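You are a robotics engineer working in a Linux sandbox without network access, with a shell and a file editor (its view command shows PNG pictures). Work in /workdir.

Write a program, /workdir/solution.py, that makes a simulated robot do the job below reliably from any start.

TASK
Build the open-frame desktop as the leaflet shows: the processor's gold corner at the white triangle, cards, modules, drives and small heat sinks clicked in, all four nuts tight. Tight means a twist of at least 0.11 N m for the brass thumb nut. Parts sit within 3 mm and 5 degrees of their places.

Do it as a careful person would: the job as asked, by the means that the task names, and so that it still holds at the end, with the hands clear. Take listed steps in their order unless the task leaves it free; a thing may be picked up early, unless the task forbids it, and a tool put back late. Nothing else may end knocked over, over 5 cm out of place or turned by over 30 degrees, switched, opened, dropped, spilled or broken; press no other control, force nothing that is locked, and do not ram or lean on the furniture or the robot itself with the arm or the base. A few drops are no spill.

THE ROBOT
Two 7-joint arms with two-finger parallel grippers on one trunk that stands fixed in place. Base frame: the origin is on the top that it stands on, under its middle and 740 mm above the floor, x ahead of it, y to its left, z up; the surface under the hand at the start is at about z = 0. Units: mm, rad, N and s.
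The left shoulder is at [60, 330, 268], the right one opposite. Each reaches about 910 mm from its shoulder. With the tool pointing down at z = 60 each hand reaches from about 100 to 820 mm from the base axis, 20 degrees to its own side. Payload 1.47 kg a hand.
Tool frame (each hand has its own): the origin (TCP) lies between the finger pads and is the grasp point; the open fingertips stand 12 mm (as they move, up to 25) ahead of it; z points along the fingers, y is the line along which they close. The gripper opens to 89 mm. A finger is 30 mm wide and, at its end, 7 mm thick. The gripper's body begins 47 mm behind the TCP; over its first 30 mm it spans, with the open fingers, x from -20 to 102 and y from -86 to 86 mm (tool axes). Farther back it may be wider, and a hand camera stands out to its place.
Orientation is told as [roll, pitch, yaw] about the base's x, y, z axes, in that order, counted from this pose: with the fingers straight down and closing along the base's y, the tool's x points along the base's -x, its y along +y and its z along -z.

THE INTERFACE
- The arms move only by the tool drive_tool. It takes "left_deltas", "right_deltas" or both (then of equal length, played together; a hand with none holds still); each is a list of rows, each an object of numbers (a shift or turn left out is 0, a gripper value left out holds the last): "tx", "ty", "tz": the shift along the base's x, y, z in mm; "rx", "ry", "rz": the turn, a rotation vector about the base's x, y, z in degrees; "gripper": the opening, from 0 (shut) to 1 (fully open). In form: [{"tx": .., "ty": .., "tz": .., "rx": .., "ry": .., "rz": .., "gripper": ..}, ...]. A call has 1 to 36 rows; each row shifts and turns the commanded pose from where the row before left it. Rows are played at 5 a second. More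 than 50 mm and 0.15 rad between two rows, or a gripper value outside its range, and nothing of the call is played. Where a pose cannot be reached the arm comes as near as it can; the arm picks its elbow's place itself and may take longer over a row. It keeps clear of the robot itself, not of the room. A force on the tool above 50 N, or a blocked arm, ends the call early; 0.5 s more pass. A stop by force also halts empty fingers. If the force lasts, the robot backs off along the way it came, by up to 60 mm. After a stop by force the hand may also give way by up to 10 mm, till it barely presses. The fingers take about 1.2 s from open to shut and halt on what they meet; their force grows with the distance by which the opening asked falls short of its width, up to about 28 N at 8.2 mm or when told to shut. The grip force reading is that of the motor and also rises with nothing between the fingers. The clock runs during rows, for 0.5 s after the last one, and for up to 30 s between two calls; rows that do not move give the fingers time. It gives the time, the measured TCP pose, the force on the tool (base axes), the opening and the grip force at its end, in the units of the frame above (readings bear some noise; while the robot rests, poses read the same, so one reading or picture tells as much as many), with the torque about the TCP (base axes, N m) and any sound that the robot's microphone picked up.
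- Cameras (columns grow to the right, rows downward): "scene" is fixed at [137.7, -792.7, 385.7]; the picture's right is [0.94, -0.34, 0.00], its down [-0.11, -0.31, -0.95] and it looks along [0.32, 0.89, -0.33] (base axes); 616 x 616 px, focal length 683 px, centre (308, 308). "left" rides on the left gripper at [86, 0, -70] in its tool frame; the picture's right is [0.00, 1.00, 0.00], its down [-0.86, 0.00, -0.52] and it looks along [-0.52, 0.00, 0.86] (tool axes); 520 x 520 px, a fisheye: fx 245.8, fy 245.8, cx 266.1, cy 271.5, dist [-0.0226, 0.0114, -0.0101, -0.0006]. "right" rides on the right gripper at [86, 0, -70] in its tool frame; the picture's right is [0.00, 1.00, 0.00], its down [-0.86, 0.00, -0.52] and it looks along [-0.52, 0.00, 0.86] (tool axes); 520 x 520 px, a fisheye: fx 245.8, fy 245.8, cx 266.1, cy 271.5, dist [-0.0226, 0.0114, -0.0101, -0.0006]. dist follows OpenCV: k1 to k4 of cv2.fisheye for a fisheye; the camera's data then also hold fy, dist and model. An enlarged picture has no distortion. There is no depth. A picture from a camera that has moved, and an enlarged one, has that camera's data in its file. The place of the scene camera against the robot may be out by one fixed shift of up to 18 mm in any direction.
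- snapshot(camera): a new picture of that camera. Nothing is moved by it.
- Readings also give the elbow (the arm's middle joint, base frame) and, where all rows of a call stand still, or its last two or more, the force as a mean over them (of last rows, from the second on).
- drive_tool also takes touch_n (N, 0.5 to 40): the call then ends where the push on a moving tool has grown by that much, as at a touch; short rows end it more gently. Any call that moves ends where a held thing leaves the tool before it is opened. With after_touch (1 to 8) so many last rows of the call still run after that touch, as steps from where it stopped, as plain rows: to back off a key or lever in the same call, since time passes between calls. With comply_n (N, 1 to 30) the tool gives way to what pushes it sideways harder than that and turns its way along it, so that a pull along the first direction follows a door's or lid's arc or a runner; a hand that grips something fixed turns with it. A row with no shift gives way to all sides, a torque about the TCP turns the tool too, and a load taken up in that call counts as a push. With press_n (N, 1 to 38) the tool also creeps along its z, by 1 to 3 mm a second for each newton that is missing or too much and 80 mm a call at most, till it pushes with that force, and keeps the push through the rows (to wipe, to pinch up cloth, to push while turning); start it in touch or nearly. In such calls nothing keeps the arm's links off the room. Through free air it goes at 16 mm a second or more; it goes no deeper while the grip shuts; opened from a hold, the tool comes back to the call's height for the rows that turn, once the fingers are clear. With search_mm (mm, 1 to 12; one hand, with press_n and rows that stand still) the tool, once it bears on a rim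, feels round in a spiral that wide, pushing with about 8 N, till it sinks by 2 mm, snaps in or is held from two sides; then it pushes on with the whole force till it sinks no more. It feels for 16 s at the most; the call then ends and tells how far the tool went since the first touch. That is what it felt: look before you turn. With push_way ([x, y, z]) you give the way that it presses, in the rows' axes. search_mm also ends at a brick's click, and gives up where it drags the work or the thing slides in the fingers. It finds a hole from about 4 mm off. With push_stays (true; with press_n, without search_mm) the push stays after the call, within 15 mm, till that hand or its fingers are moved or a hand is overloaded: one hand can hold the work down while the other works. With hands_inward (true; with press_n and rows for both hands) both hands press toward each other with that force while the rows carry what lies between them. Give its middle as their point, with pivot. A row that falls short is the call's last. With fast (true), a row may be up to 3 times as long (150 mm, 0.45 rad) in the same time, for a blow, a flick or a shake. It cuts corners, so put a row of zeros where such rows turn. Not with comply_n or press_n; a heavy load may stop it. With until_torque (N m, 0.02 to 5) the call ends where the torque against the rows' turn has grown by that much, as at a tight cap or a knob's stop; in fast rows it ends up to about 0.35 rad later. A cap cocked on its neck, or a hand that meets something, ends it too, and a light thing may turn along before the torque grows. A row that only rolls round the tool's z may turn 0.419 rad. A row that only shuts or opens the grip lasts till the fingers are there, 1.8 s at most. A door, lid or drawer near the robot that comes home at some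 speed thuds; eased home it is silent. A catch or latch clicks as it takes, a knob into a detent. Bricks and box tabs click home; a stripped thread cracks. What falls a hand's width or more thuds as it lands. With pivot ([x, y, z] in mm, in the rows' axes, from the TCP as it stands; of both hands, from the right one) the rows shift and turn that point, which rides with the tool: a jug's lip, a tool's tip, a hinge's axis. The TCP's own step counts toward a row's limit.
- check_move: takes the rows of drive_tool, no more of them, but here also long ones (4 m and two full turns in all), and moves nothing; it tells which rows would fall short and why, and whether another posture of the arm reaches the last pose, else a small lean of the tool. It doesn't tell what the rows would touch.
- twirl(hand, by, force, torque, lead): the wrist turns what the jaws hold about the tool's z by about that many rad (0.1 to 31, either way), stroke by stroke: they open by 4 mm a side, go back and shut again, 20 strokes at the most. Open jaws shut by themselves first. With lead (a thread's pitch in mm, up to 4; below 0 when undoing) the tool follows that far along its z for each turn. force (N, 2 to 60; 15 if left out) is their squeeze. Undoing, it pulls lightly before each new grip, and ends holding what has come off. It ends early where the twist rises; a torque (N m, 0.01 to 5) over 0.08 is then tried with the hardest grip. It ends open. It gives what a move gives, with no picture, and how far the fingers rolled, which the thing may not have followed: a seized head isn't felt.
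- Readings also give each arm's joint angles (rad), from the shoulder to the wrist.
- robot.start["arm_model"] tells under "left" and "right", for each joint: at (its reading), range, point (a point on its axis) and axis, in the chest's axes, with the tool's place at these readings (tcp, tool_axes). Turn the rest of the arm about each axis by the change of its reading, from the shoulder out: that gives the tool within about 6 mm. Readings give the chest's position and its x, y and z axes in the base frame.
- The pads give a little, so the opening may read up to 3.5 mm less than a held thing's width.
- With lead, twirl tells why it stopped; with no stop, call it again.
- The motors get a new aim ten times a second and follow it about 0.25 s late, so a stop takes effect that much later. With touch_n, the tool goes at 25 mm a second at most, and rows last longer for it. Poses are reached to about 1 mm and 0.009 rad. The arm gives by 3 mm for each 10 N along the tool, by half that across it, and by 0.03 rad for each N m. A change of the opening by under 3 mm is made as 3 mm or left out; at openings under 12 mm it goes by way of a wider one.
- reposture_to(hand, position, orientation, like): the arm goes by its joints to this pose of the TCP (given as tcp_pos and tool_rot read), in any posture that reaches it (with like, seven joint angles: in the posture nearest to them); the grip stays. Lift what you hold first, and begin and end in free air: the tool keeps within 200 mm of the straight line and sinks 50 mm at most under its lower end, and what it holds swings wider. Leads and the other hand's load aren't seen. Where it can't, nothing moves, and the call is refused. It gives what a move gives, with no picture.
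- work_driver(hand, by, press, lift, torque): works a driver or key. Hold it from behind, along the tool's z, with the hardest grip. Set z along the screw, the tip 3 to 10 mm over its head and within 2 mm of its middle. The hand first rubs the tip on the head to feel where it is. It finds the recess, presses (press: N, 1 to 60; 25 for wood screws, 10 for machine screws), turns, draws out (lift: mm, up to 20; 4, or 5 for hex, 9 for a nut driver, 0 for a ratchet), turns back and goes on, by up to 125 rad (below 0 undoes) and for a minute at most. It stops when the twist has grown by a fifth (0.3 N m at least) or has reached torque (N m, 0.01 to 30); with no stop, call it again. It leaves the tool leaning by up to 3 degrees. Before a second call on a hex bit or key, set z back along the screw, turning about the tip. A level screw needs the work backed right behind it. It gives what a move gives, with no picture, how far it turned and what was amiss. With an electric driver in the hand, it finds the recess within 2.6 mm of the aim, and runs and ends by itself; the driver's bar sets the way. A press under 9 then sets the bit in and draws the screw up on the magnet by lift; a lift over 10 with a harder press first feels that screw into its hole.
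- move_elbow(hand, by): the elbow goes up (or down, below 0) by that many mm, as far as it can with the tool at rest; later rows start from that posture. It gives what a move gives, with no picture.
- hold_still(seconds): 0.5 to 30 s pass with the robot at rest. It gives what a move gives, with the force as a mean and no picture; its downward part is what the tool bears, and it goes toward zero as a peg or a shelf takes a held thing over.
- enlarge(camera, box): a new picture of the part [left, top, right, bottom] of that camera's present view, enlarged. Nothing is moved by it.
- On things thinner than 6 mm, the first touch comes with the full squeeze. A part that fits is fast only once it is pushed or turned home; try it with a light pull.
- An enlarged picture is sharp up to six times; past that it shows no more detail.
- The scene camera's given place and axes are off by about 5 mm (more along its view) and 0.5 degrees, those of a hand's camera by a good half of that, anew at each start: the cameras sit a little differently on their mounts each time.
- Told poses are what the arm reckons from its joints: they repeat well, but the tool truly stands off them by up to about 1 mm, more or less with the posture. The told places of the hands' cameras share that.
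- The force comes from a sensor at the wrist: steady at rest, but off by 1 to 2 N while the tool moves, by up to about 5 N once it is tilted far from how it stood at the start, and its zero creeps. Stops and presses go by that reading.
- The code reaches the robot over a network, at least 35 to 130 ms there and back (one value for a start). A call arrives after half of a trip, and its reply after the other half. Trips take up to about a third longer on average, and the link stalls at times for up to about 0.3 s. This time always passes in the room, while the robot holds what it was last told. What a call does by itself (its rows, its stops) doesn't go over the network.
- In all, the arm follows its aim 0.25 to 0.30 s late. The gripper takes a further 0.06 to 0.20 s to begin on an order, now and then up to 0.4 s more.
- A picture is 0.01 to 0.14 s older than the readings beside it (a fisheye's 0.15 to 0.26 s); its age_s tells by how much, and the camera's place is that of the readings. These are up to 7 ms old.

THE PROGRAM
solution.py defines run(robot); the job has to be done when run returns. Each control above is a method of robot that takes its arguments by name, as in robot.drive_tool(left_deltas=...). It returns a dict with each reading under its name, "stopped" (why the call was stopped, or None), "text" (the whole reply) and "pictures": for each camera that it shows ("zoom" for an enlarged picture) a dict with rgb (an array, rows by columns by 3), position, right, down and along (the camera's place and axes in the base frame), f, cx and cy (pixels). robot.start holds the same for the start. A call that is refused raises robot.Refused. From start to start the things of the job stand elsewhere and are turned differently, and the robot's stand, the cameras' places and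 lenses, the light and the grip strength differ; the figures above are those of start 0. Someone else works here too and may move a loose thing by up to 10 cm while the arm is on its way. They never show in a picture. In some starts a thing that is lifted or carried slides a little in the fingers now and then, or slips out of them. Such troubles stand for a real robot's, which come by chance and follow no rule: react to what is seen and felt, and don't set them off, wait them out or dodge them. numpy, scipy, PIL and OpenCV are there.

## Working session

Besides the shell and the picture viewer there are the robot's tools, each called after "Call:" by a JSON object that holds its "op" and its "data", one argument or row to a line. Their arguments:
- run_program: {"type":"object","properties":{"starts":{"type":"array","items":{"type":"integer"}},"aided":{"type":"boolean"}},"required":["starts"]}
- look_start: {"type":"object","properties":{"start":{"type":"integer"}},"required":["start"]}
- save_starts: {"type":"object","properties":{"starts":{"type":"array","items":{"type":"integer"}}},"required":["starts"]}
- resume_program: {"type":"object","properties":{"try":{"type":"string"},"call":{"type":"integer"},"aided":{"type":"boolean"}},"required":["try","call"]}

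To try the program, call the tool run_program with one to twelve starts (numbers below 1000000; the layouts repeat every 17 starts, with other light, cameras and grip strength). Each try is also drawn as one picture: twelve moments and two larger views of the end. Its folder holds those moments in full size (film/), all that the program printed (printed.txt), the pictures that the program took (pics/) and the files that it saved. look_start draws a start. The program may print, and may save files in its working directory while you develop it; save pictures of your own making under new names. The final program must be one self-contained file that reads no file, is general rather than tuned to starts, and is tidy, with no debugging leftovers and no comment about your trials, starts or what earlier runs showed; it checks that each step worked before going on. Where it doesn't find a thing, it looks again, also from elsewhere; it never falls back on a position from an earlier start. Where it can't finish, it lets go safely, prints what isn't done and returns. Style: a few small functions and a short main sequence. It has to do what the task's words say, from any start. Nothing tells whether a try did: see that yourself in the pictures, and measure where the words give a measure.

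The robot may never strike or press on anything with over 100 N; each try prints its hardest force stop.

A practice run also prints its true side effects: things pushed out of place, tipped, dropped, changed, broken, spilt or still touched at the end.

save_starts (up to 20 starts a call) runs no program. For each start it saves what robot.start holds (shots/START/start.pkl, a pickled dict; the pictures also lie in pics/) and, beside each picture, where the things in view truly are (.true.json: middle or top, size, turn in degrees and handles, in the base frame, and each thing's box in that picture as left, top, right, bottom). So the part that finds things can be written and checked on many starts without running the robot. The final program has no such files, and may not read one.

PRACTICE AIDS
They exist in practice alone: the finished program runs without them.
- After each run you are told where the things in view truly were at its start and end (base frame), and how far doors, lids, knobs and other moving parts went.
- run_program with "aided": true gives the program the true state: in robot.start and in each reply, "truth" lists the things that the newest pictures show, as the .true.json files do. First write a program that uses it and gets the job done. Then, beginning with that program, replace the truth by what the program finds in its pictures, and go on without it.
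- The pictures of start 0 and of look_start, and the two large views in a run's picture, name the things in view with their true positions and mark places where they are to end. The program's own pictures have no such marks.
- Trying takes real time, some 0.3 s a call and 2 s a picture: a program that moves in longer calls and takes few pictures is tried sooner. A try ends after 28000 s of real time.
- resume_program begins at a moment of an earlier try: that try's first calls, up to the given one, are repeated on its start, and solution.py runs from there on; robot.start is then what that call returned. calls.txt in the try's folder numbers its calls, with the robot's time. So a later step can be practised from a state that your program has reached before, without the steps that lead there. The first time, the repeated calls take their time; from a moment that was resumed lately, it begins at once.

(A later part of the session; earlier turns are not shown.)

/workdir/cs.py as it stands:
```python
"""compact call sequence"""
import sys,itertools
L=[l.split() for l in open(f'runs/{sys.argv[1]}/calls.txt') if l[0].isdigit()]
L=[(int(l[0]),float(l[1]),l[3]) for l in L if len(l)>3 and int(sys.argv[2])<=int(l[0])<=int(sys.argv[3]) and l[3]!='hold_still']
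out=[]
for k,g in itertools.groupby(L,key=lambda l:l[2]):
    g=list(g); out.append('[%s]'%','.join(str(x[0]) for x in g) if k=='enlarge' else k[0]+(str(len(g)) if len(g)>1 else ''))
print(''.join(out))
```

View /workdir/v/b.png

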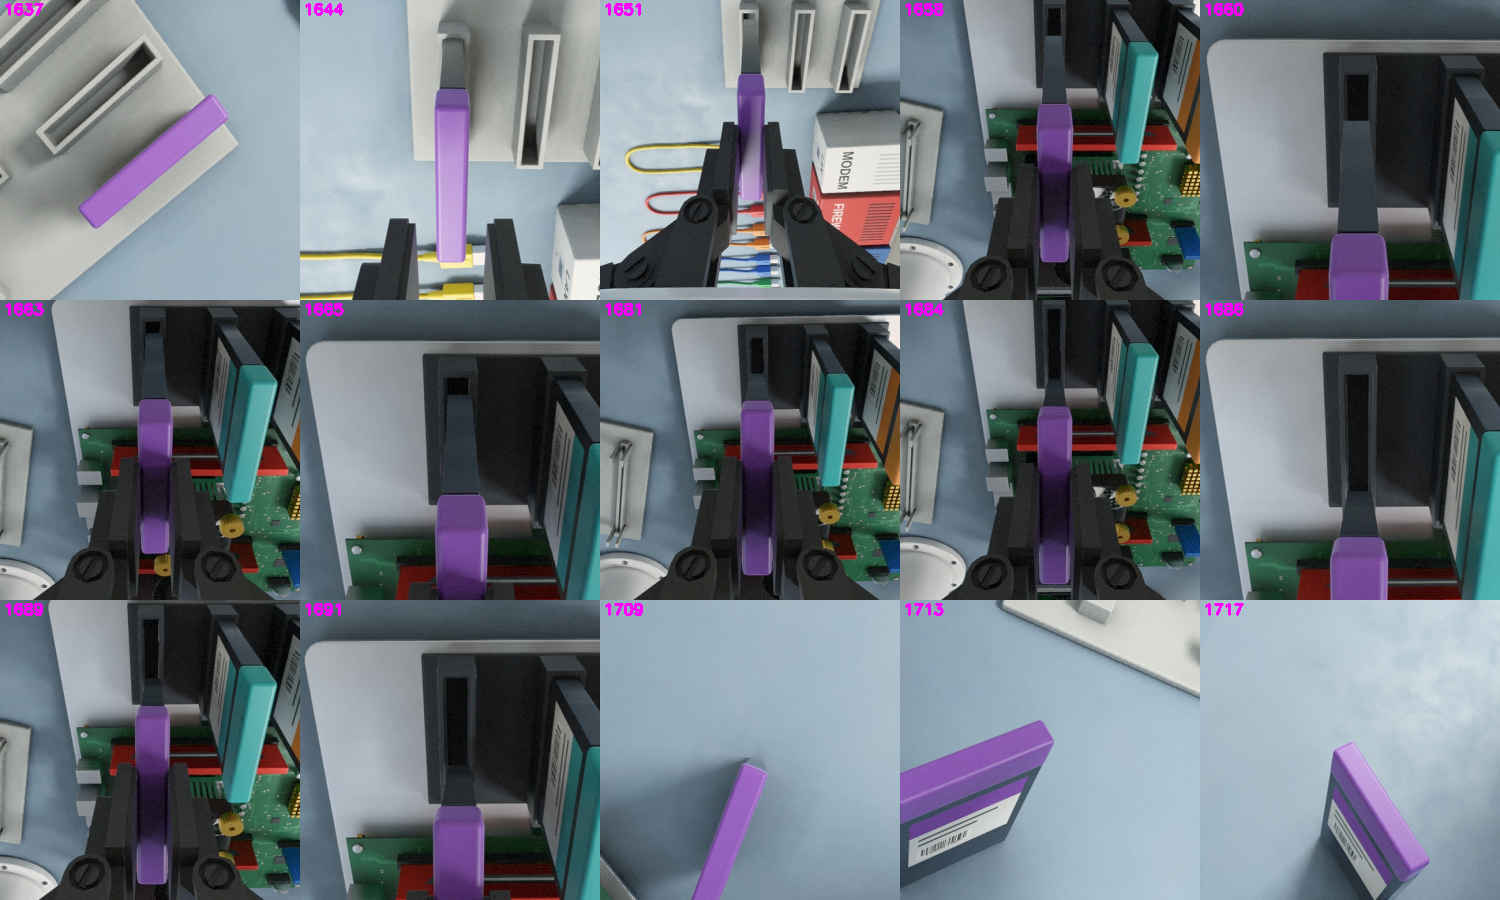

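View /workdir/v/a.png

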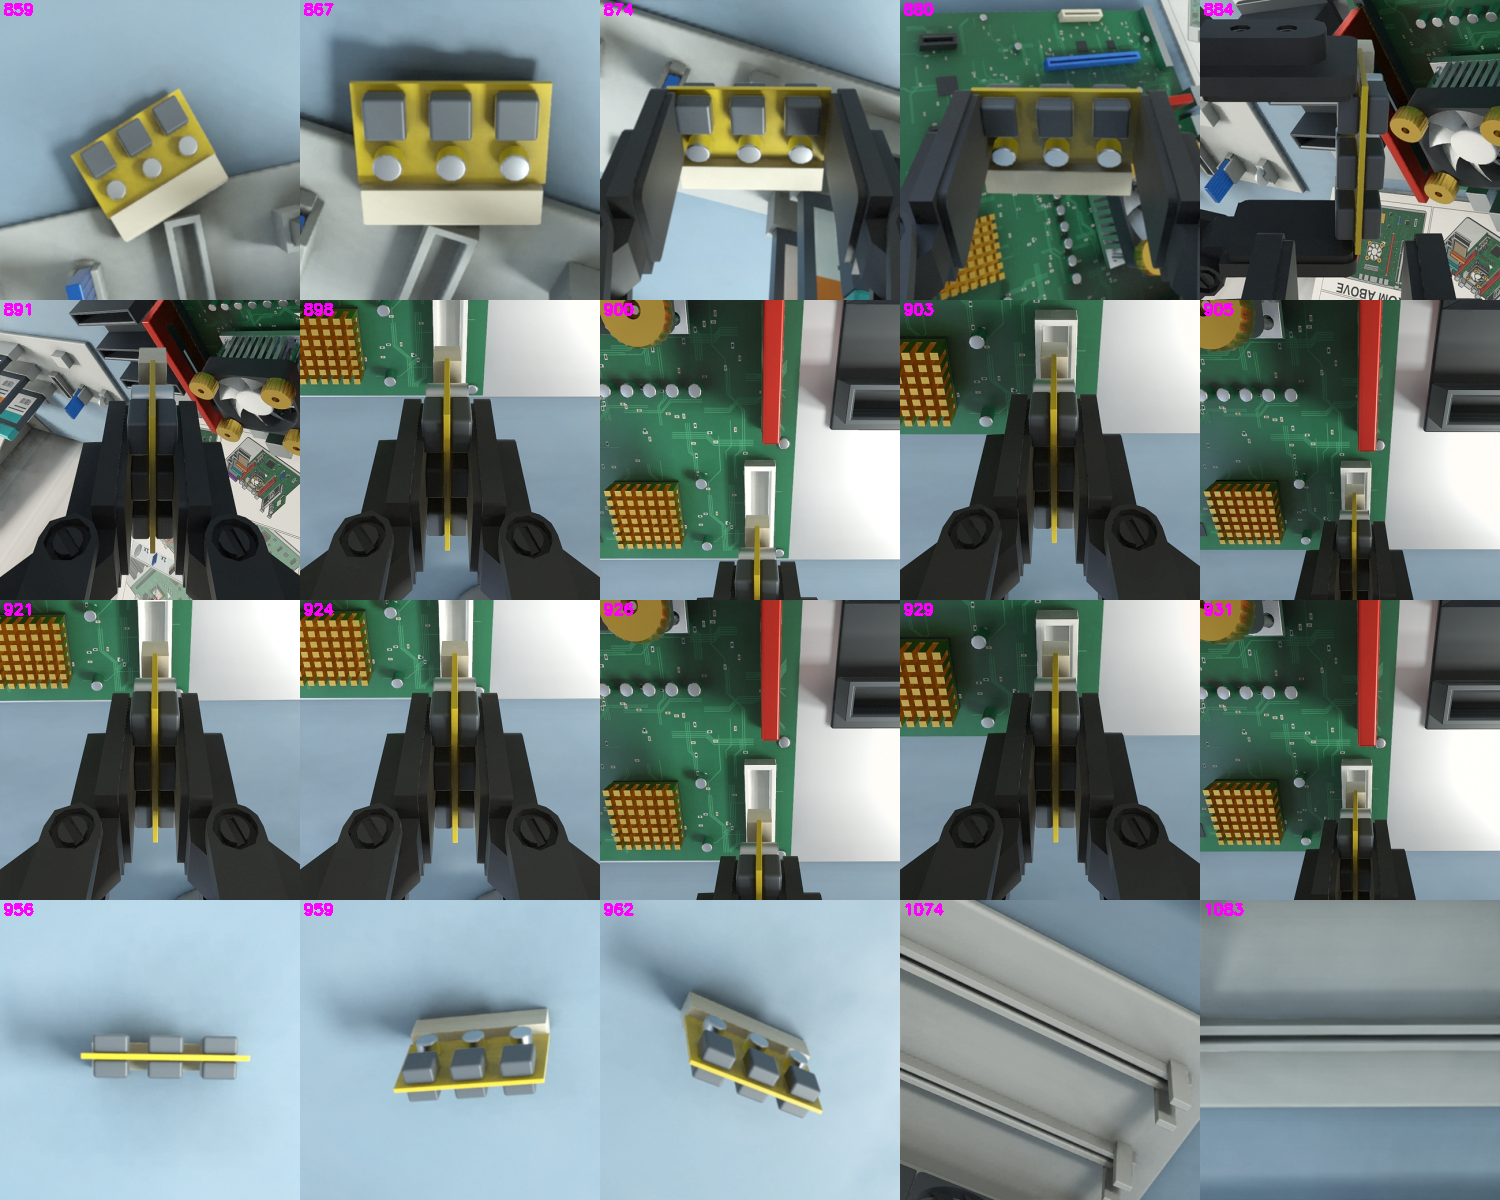

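```bash
cd /workdir && python3 lg.py 029 11 16 17 18 | sed 's/S22q[^ ]* //' | cut -c1-170 | grep -E "##|~"
```

```text
## 029_start77
11 power  @1057 R[42.0,52.0] T.46:0.2 h.34:1.0 h.31:0.9 T.40:1.4 h.34:0.8 h.39:0.6 f.44:1.6 h.37:0.1 f.45:0.1 z8.3 z4.5 ~ z3.5 % z1.9 <snap> z-1.8
## 029_start78
11 power  @988 R[52.0] T.40:0.1 h.37:0.8 h.39:0.9 f.40:1.4 h.43:0.5 f.38:0.8 z9.0 z4.1 ~ z0.8 z0.7 <snap> z-2.0
## 029_start79
11 power  @836 R[52.0] T.34:0.1 h.26:0.8 h.32:0.1 f.40:1.2 h.33:0.1 f.39:0.6 z9.3 z3.5 ~ z0.7 z0.6 <snap> z-1.0
16 orange @1598 L[11.6] T.65:1.3 h.47:0.9 h.38:0.4 f.43:0.5 h.45:3.6 f.40:0.3 z23.4 z19.9 ~ z0.6 z0.8 <snap> z-1.1
17 teal d @1641 R[11.6] T.42:0.5 h.27:1.3 h.30:0.3 f.41:1.9 h.26:0.6 f.39:0.1 z23.3 z17.8 ~ z-0.7 z-0.6 <snap> z-2.2
## 029_start80
11 power  @833 R[52.0] T.43:1.1 h.31:0.7 h.39:0.3 f.42:1.1 h.42:0.9 f.41:0.6 z9.3 z3.9 ~ z1.4 z-0.3 f.45:0.4 PF f.47:0.6 PF {is not home} S600q.41 S22q.56 L[13.0] T.38:0.
## 029_start81
11 power  @899 R[52.0,13.0] T.48:0.6 h.29:0.1 h.37:0.9 T.51:2.0 h.31:1.6 h.33:1.1 f.33:1.3 h.37:0.3 f.31:0.7 z8.8 z4.0 ~ z0.5 <snap> z-1.0
## 029_start82
11 power  @1105 L[52.0,13.0] T.45:2.2 h.38:1.8 h.40:0.1 T.37:1.8 h.21:0.9 h.32:0.3 f.43:0.7 h.30:0.3 f.41:0.2 z9.1 z5.8 ~ z2.4 % z1.9 <snap> z-0.5
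16 orange @1646 !R R[11.6] T.49:0.2 h.35:0.4 h.24:0.6 f.49:1.8 h.22:0.4 f.49:0.2 z24.1 z18.9 ~ z0.8 z1.0 <snap> z-0.6
17 teal d @1687 R[11.6] T.46:0.4 h.37:1.3 h.32:1.0 f.41:0.7 h.25:1.0 f.40:0.3 z23.6 z17.5 ~ z-1.6 z-1.5 <snap> z-3.2
## 029_start83
11 power  @1010 R[52.0] T.41:1.2 h.33:1.3 h.34:0.5 f.43:1.0 h.30:0.4 f.33:0.7 z8.6 z7.7 ~ z1.2 <snap> z-0.4
16 orange @1245 R[11.6] T.41:1.1 h.28:0.8 h.19:0.3 f.55:1.4 h.17:0.1 f.48:0.4 z24.4 z20.7 ~ z1.7 <snap> z0.5
17 teal d @1283 R[11.6] T.43:1.0 h.28:1.8 h.20:2.5 f.42:0.5 h.18:0.2 f.38:0.5 z24.1 z20.7 ~ z1.1 <snap> z-0.1
18 purple @1322 R[11.6] T.46:1.2 h.32:1.1 h.23:1.1 f.47:0.7 h.22:0.3 f.42:0.3 z23.8 z19.5 ~ z1.2 <snap> z0.0 {SAY The desktop is built.}
## 029_start84
11 power  @804 R[52.0] T.39:0.2 h.33:0.6 h.32:0.5 f.47:0.9 h.32:0.2 f.38:0.5 z9.2 z4.8 ~ z2.1 z2.0 <snap> z-0.3
## 029_start85
11 power  @2594 S22q.19 S600q.25 S22q.47 R[52.0,13.0] T.44:0.6 h.36:1.0 h.30:0.8 T.47:1.6 h.34:0.3 h.34:0.4 f.51:1.3 h.34:0.5 f.50:0.6 z8.6 z4.7 ~ z3.4 z3.3 % z2.9 % z2.2
16 orange @3657 S22q.04 S600q.46 S22q.55 L[11.6] T.62:1.3 h.29:0.9 h.37:0.4 f.44:1.8 h.40:0.3 f.42:0.3 z23.9 z18.3 ~ z-0.3 <snap> z-1.7
## 029_start86
11 power  @814 R[52.0] T.39:0.4 h.35:1.1 h.32:0.2 f.42:1.3 h.31:0.4 f.36:0.3 z9.7 z5.7 ~ z3.2 z3.1 % z2.4 <snap> z-0.3
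## 029_start90
11 power  @821 R[52.0,13.0] T.47:0.7 h.34:0.5 h.36:2.0 T.47:2.1 h.33:1.6 h.32:1.0 f.55:1.8 h.34:0.1 f.50:1.0 z9.1 z5.9 ~ z4.0 z4.1 % z3.5 z2.7 % z2.3 ~ z3.5 % z2.6 {does 
16 orange @1203 L[11.6] T.54:1.2 h.41:0.3 h.33:4.7 f.48:2.3 h.35:0.5 f.44:0.2 z23.9 z17.6 ~ z-0.7 <snap> z-1.7
## 029_start91
11 power  @790 R[52.0] T.38:0.3 h.27:0.5 h.28:0.5 f.40:0.4 h.28:0.6 f.35:0.5 z10.3 z7.0 ~ z3.7 z3.8 % z3.3 z3.4 % z2.6 z2.7 ~ z1.8 <snap> z-1.8
```

```bash
cd /workdir && for s in 92 94 99 103; do python3 cs.py 031_start$s 900 1560 | sed 's/\(r[0-9]*\[[0-9]*\]\)\{4,\}/.../g'; echo; done; grep -c hold_still runs/031_start92/calls.txt
```

```text
d3r2[906]r2[910]rdr3[917]d5[924]r3[929]dr2[934]d5[941]r6[949,951]d[954,956]d13r[973]r[976]rdr2[982]d5[989]r3[994,996]d[999,1001]d6r2[1012]r[1015]dr[1019]d5r2[1028]d[1031]d6r4[1044]r3[1049]dr2[1054]d5[1061]r2[1065]dr2[1070]d5[1077]r5[1084,1086]d[1089,1091]d72[1174]r[1177,1179]d[1182,1184]d8r2[1197]d4[1203]d3r3[1211]r[1214]r[1217]dr[1221]d5[1228]r3[1233]dr2[1238]d5[1245]r5[1252,1254]d[1257,1259]d16r[1279]d13r3[1297]r[1300]dr[1304]d5[1311]r4[1317]dr[1321]d5[1328]r7[1337,1339]d[1342,1344]d21r[1371]d12r[1386]r[1389]dr2[1394]d5[1401]r2[1405,1407]d[1410,1412]d9r[1425]r[1428]dr[1432]d5[1439]r4[1445,1447]d[1450,1452]d9r[1465]r[1468]dr2[1473]d5[1480]r4[1486,1488]d[1491,1493]d12r

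r[902]dr2[907]d5r3[917]r2[921]dr2[926]d5[933]r7[942]dr2[947]d5[954]r4[960,962]d[965,967]d10r3[983]r[986]dr[990]d5[997]r3[1002,1004]d[1007,1009]d6r[1019]r[1022]dr2[1027]d5r3[1037]d[1040]d8r3[1054]r[1057]dr[1061]d5[1068]r2[1072,1074]d[1077,1079]d27[1113,1115,1117]d[1120,1122]d43r2[1174]d11[1187]d11r[1201]r[1204]r[1207]dr[1211]d5[1218]r[1221,1223]d[1226,1228]d12r2[1245]d9r[1257]r[1260]dr[1264]d5[1271]r4[1277]dr[1281]d5[1288]r7[1297,1299]d[1302,1304]d20r[1330]d12r2[1346]r[1349]dr[1353]d5[1360]r2[1364,1366]d[1369,1371]d11r2[1387]r[1390]dr[1394]d5[1401]r2[1405,1407]d[1410,1412]d11r2[1428]r[1431]dr[1435]d5[1442]r2[1446,1448]d[1451,1453]d12[1468]d10r

d3[904]r3[909,911]d[914,916]d6r[926]r[929]dr[933]d5r3[943]d[946]d6r3[958]r2[962]dr[966]d5[973]r2[977,979]d[982,984]d19r2[1010]d9r[1022]r[1025]dr[1029]d5[1036]r2[1040]dr3[1046]d5[1053]r6[1061,1063]d[1066,1068]d37[1112]r[1115,1117]d[1120,1122]d44r[1174]d23[1199]d21r3[1225]r[1228]r[1231]rdr3[1238]d5[1245]r4[1251]dr[1255]d5[1262]r5[1269,1271]d[1274,1276]d13[1292]r[1295,1297]d[1300,1302]d13r4d3r3[1328]r[1331]r[1334]rdr3[1341]d5[1348]r5[1355]dr2[1360]d5[1367]r5[1374,1376]d[1379,1381]d15r2[1401]d12r2[1417]r[1420]dr2[1425]d5[1432]r4[1438,1440]d[1443,1445]d9r[1458]r[1461]dr2[1466]d5[1473]r2[1477,1479]d[1482,1484]d9r[1497]r[1500]dr2[1505]d5[1512]r3[1517,1519]d[1522,1524]d9r

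td2td2td2td3r[915]d2td3r2[925]d2td3r[934]d2td3r[943]d2td2r3[953]r[956]dr[960]d5[967]r3[972,974]d[977,979]d29[1015]r[1018,1020]d[1023,1025]d8r[1037]r[1040]dr[1044]d5[1051]r2[1055,1057]d[1060,1062]d7r2[1074]r[1077]dr[1081]d5[1088]r3[1093,1095]d[1098,1100]d14r[1118]r[1121]rdr2[1127]d5[1134]r4[1140,1142]d[1145,1147]d7r2[1159]r[1162]rdr2[1168]d5r3[1178]d[1181]d6r[1191]r3[1196]dr2[1201]d5[1208]r6[1216]dr[1220]d5[1227]r6[1235,1237]d[1240,1242]d16r3[1266]d12[1280]d12r[1295]r[1298]dr[1302]d5[1309]r4[1315]dr[1319]d5[1326]r6[1334]dr[1338]d5[1345]r7[1354,1356]d[1359,1361]d16r2[1384]d9r2[1397]r[1400]rdr2[1406]d5[1413]r4[1419,1421]d[1424,1426]d8r2[1439]r[1442]dr2[1447]d5[1454]r2[1458,1460]d[1463,1465]d10r[1479]r[1482]rdr2[1488]d5[1495]r2[1499,1501]d[1504,1506]d9r

269
```

```bash
cd /workdir; ls; wc -l src/*; ls runs 2>/dev/null | tail -20
```

```text
G.pkl
G_COOLER.pkl
G_DRIVE.pkl
G_FAN.pkl
G_FLASH.pkl
G_GRAPHICS.pkl
G_MEMORY.pkl
G_NETWORK.pkl
G_POWER.pkl
G_PROCESSOR.pkl
G_REGULATOR_SINK.pkl
__pycache__
ba.py
ba0.0.pkl
ba0.5.pkl
build.py
core.py
cs.py
data
dev.py
dev.txt
devlog.py
e1.py
e10.py
e2.py
e3.py
e4.py
e5.py
e6.py
e7.py
e8.py
e9.py
ed.py
exp.py
exp_all.py
exp_coin.py
exp_drop.py
exp_probe.py
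exp_sub.py
kin0.py
lg.py
lib0.py
mounts.pkl
o1.txt
o2.txt
off.py
ov.py
pc.py
pics
probe.pkl
probe_like.py
pv.py
runs
shots
solution.py
src
src_018
src_019
src_025
src_026
src_029
src_031
start0
t.py
t1.py
t10.py
t11.py
t12.py
t13.py
t14.py
t15.py
t16.py
t17.py
t18.py
t19.py
t2.py
t20.py
t21.py
t22.py
t23.py
t24.py
t25.py
t26.py
t27.py
t28.py
t29.py
t3.py
t30.py
t31.py
t32.py
t33.py
t34.py
t35.py
t36.py
t37.py
t38.py
t39.py
t4.py
t40.py
t41.py
t42.py
t43.py
t5.py
t6.py
t7.py
t7a.txt
t7b.txt
t8.py
t9.py
tab.py
util.py
v
   163 src/a_geometry.py
   107 src/b_shapes.py
   465 src/c_vision.py
   120 src/d_arm.py
   206 src/e_robot.py
   104 src/f_models.py
   254 src/g_parts.py
    71 src/h_bench.py
   220 src/i_find.py
   108 src/j_plan.py
   407 src/k_work.py
    34 src/l_main.py
  2259 total
029_start85
029_start86
029_start90
029_start91
030_start77
030_start79
030_start82
030_start85
031_start100
031_start101
031_start102
031_start103
031_start92
031_start93
031_start94
031_start95
031_start96
031_start97
031_start98
031_start99
```

```bash
cd /workdir; cat src/i_find.py
```

```text
# ---------------------------------------------------------------- finding things

WHOLE_TABLE = np.array([330, 110]), 600
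SURE = 0.24  # the quality of a fit from which on a thing counts as seen
# Where a thing is looked for, and how good the best fit so far must then be.
SEARCHES = [("there", SURE), ("there", 0.215), ("anywhere", 0.19), ("changed", 0.165)]
FALLEN_SEARCHES = [("there", SURE), ("changed", 0.33), ("changed", 0.26), ("anywhere", 0.2)]


def sweep(bench):
    """Views of the whole table."""
    views = []
    for y, x in itertools.product(np.linspace(bench.left - 110, -330, 5), (130, 320, 510)):
        with contextlib.suppress(Trouble):
            views.append(bench.look(ring((x, y, 0), 175), 400))
    return views


def follow(bench, thing, views):
    """Takes note of where the frame or a rack now stands."""
    def fitted(guess, spread):
        return fit(thing.shape, guess, showing(views, thing.middle), np.array(spread), bench.sights(thing), finest=0.35)

    spreads = [1.5, 1.5, 0.2, 0.002, 0.002, 0.008], [20, 20, 0.2, 0.002, 0.002, 0.12]
    place, quality = refit(fitted, thing.place, *spreads)
    if quality < SURE:
        shoves = pose(ring(thing.middle, 30, 6)[:, None], np.array([[-0.25], [0], [0.25]]) * Z) @ pose(-thing.middle)
        place = refit(fitted, thing.place, *spreads, shoves.reshape(-1, 4, 4) @ thing.place)[0]
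    thing.put(place)


def resweep(bench, part):
    """The first views of the whole table once more, marked with where the part may have come to."""
    views = []
    for old in bench.first_views:
        with contextlib.suppress(Trouble):
            view = bench.look_again(old)
            explained = view.covered([(other.shape, place) for other in bench.parts if other.done for place in (other.place, other.first_place)])
            view.novelty = np.maximum(view.changes_since(old) * (1 - 0.7 * explained), view.covered([(part.shape, part.first_place)]))
            views.append(view)
    if not views:
        raise Trouble("the cameras cannot get over the table")
    return views


def views_round(bench, thing, count):
    """Close views of a thing, each from another side."""
    views = []
    for _ in range(count):
        views.append(bench.look(thing.outline(14), max(260, 190 + thing.shape.radius), views))
    return views


def find_leaflet(bench, views):
    """Tries the leaflet all along the back of the table. Gives the share of its white rim that then shows against the blue."""
    def rim(outward):
        ends = [(0, side * (212 + outward), height) for side in (1, -1) for height in np.linspace(8, 120, 10)]
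        return placed(LEAFLET_SLOPE, np.array(ends + [(0, y, -outward) for y in np.linspace(-200, 200, 16)]))

    def evidence(view, places):
        inner, outer = (view.colours(view.pixels(placed(places, rim(outward)))) for outward in (-3, 5))
        bluer = np.clip((tones(outer) - tones(inner)) @ [-5, 5, 0], 0, 1)
        return view.shows(placed(places, rim(5))) * bluer * (likeness(outer, 0) * likeness(inner, WHITE)) ** 0.1

    spots, finds = np.array(list(itertools.product(range(380, 700, 4), range(-200, 500, 5), [0]))), []
    for yaw in np.arange(-6, 7, 2) * DEG:
        places = pose(spots, yaw * Z)
        shares = np.max([evidence(view, places) for view in views], 0).mean(1)
        finds.append((places[shares.argmax()], shares.max()))
    place, share = best_of(finds)
    bench.leaflet.put(fit(bench.leaflet.shape, place, views[:2], np.array([3, 3, 0.2, 0.002, 0.002, 0.02]), finest=0.35)[0])
    return share


def search_rack(bench, rack, views, around, radius):
    """Finds the parts that a rack is known by, and tries it both ways round under them."""
    known, middle = bench.sights(rack, *bench.parts) + [bench.walls], rack.stock.middle
    stocks = Hunt(rack.stock, views, around, radius + 60, known).finds([UPRIGHT], floors=(8, 8))[:3]
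    guesses = [levelled(place @ pose(middle, turn * Z) @ pose(-middle), 0) for place, _ in stocks for turn in (0, np.pi)]
    spread = np.array([3, 3, 0.05, 3e-4, 3e-4, 0.04])
    return best_of(fit(rack.stocked, guess, showing(views, placed(guess, middle)), spread, known, finest=0.35) for guess in guesses)


def search(bench, thing, views, around, radius, marked=()):
    """The most likely place of a thing near around, and its quality."""
    if isinstance(thing, Rack):
        return search_rack(bench, thing, views, around, radius)
    if not isinstance(thing, Part):
        return best_of(Hunt(thing.shape, views, around, radius).finds([UPRIGHT])[0] for _ in range(2))
    if thing.strayed:
        return search_strayed(bench, thing, views, around, radius, marked)
    return search_part(bench, thing, views, around, radius)


def search_part(bench, part, views, around, radius):
    """Tries the places where a part should be, and then the ways in which it may stand or lie near around."""
    solid, finds = bench.bodies(part, *bench.parts), []
    hunt = Hunt(part.shape, views, around, radius, bench.sights(part, *bench.racks) + [bench.walls], [rack.sight for rack in bench.racks],
                credit=lambda places: np.clip(1.8 + part.body.at(places).clearance(solid, 0) / 5, 0.2, 1))

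    def tried(place, spread):
        return fit(part.shape, place, showing(views, placed(place, part.shape.middle)), np.array(spread), hunt.others)

    if part.local is not None and radius < 50:
        finds.append(tried(part.place, [2, 2, 1, 0.03, 0.03, 0.04]))
    if part.home and np.linalg.norm(part.holder[:2, 3] - around[:2]) < 1.5 * radius:
        finds.append(refit(tried, part.holder, [1.2, 1.2, 0.4, 0.005, 0.005, 0.01], [1.2, 1.2, 0.4, 0.08, 0.08, 0.02]))
        if finds[-1][1] > SURE:
            return finds[-1]
    on_rack = part.home is not None
    finds.append(hunt.finds([UPRIGHT], [0.15 * on_rack], (0, 9 * on_rack), np.pi if on_rack else np.pi / len(part.seats))[0])
    finds += [hunt.finds([rest], [0.3 * on_rack], (0, 9 * on_rack))[0] for rest in part.lying]
    return best_of(finds)


def search_strayed(bench, part, views, around, radius, marked=()):
    """Looks for a part that has fallen, in any position and on top of anything, where the marked views allow it."""
    def credit(places):
        middles = placed(places, part.shape.middle)
        letdowns = sum(np.linalg.norm((middles - tried)[..., :2], axis=-1) < 20 for tried in part.tried)
        fresh = np.clip(freshness(part.shape, places, marked) / 0.5, 0.15, 1) if marked else 0.55 if part.strayed else 1
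        propped = np.any([np.linalg.norm(middles - placed(berth, part.shape.middle), axis=-1) < 8 for berth, _ in berths], 0)
        return fresh * (0.65 if radius > 50 else 0.92) ** letdowns * np.where(propped, 1, steadiness(part.shape, places))

    def favoured(place, spread):
        place, quality = hunt.fitted(place, spread)
        return place, 1.15 * quality

    under = bench.sights(part)
    berths = [(raised(bench.frame.place @ part.seat, 2), 2)] + ([(part.holder, 0.4)] if part.home else [])
    relief = relief_of(under, around, radius + 2 * part.shape.radius)
    hunt = Hunt(part.shape, views, around, radius, [bench.walls], under, relief, credit)
    finds = hunt.finds(part.rests, (0.3, 1.6), (-min(part.shape.radius / 3, 20), 6))
    if part.local is not None:
        finds.append(hunt.fitted(part.place, [5, 5, 5, 0.1, 0.1, 0.1]))
    for place, height in berths:
        if np.linalg.norm(placed(place, part.shape.middle)[:2] - around[:2]) < 1.5 * radius:
            finds.append(favoured(place, [1, 1, height, 0.02, 0.02, 0.01]))
    best = best_of(finds)[0]
    finds += [hunt.fitted(best @ turn, [2, 2, 2, 0.04, 0.04, 0.04]) for turn in part.lookalikes]
    return best_of(finds + [favoured(settled(part.shape, best_of(finds)[0], relief), [1.5, 1.5, 0.4, 0.015, 0.015, 0.04])])


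def locate(bench, thing):
    """Finds a thing from close by: where it was last seen, else anywhere on the table, or where that has changed."""
    best = (thing.place, 0.0), []
    for where, needed in FALLEN_SEARCHES if thing.strayed else SEARCHES:
        with contextlib.suppress(Trouble):
            marked = resweep(bench, thing) if where == "changed" and isinstance(thing, Part) else []
            thing.strayed |= bool(marked)
            if where != "there":
                views = marked or sweep(bench)
                for stand in (bench.frame, *bench.racks) if isinstance(thing, Part) else ():
                    follow(bench, stand, views)
                thing.put(search(bench, thing, views, *WHOLE_TABLE, marked)[0])
            views = views_round(bench, thing, 2 + thing.strayed)
            best = max(best, (search(bench, thing, views, thing.middle, 22, marked), views), key=lambda found: found[0][1])
        (place, quality), views = best
        if quality > needed:
            thing.put(place)
            thing.first_place = thing.first_place if thing.strayed else place
            return views
        thing.tried += [thing.middle] * (where != "there")
    thing.put(place)
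    raise Trouble(f"the {thing.name} was not found")


def calibrate(bench, arm):
    """Finds how the arm's camera sits on its mount, from views of the frame with the hand turned four ways."""
    frame = bench.frame
    middle = placed(frame.place, np.array([-45.0, 0, BOARD]))
    bearing = np.arctan2(*(middle - arm.foot)[1::-1])
    views = []
    for heading in (50, 135, 225, 310):
        with contextlib.suppress(Trouble):
            views.append(bench.look(ring(middle, 135), 280, heading=bearing + heading * DEG, arms=[arm]))
    if len(views) < 2:
        return 0.0
    place, quality = fit(frame.shape, frame.place, views, np.array([5, 5, 0.5, 0.002, 0.002, 0.02]),
                         mount_spread=np.array([3, 3, 3, 0.005, 0.005, 0.005]))
    if quality > 0.2:
        frame.put(place)
    else:
        arm.mount[:] = np.eye(4)
    return quality


def find_parts(bench, views):
    """Finds the parts, big ones first. Doubtful ones are looked for again among the rest."""
    doubtful = {part: (None, -1) for part in sorted(bench.parts, key=lambda part: -part.shape.radius)}
    for needed in (0.32, 0.3, 0.25, -1):
        for part in list(doubtful):
            found = (search_strayed if needed < 0 else search_part)(bench, part, views, *WHOLE_TABLE)
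            doubtful[part] = best_of([doubtful[part], found])
            if doubtful[part][1] > needed:
                part.first_place = doubtful.pop(part)[0]
                part.put(part.first_place)


def survey(bench):
    """Calibrates the cameras, and finds the walls and every thing."""
    views = [arm.first_view for arm in bench.arms]
    bench.frame.put(search(bench, bench.frame, views, np.array([330, 130]), 200)[0])
    for arm in bench.arms:
        if calibrate(bench, arm) < 0.2:
            locate(bench, bench.frame)
            calibrate(bench, arm)
    share = find_leaflet(bench, views)
    bench.unknown = bench.unknown[[0, 2]]
    bench.first_views = sweep(bench)
    if share < 0.55:
        find_leaflet(bench, views + bench.first_views)
    views = list(bench.first_views)
    bench.set_walls(table_edge(views, 0, bench.leaflet.place[0, 3] + 120), table_edge(views, 1, bench.left - 40) + 6)
    for rack in bench.racks:
        rack.put(search(bench, rack, views, *WHOLE_TABLE)[0])
        views += locate(bench, rack)
    find_parts(bench, views)
    back, right = bench.back, bench.racks[0].outline()[:, 1].min()  # beyond the racks stand things that are no part of the job
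    bench.unknown = Boxes.of([(back - 260, back, -900, right - 8, 0, 60), (back - 145, back, -900, right - 130, 0, 260)])
```

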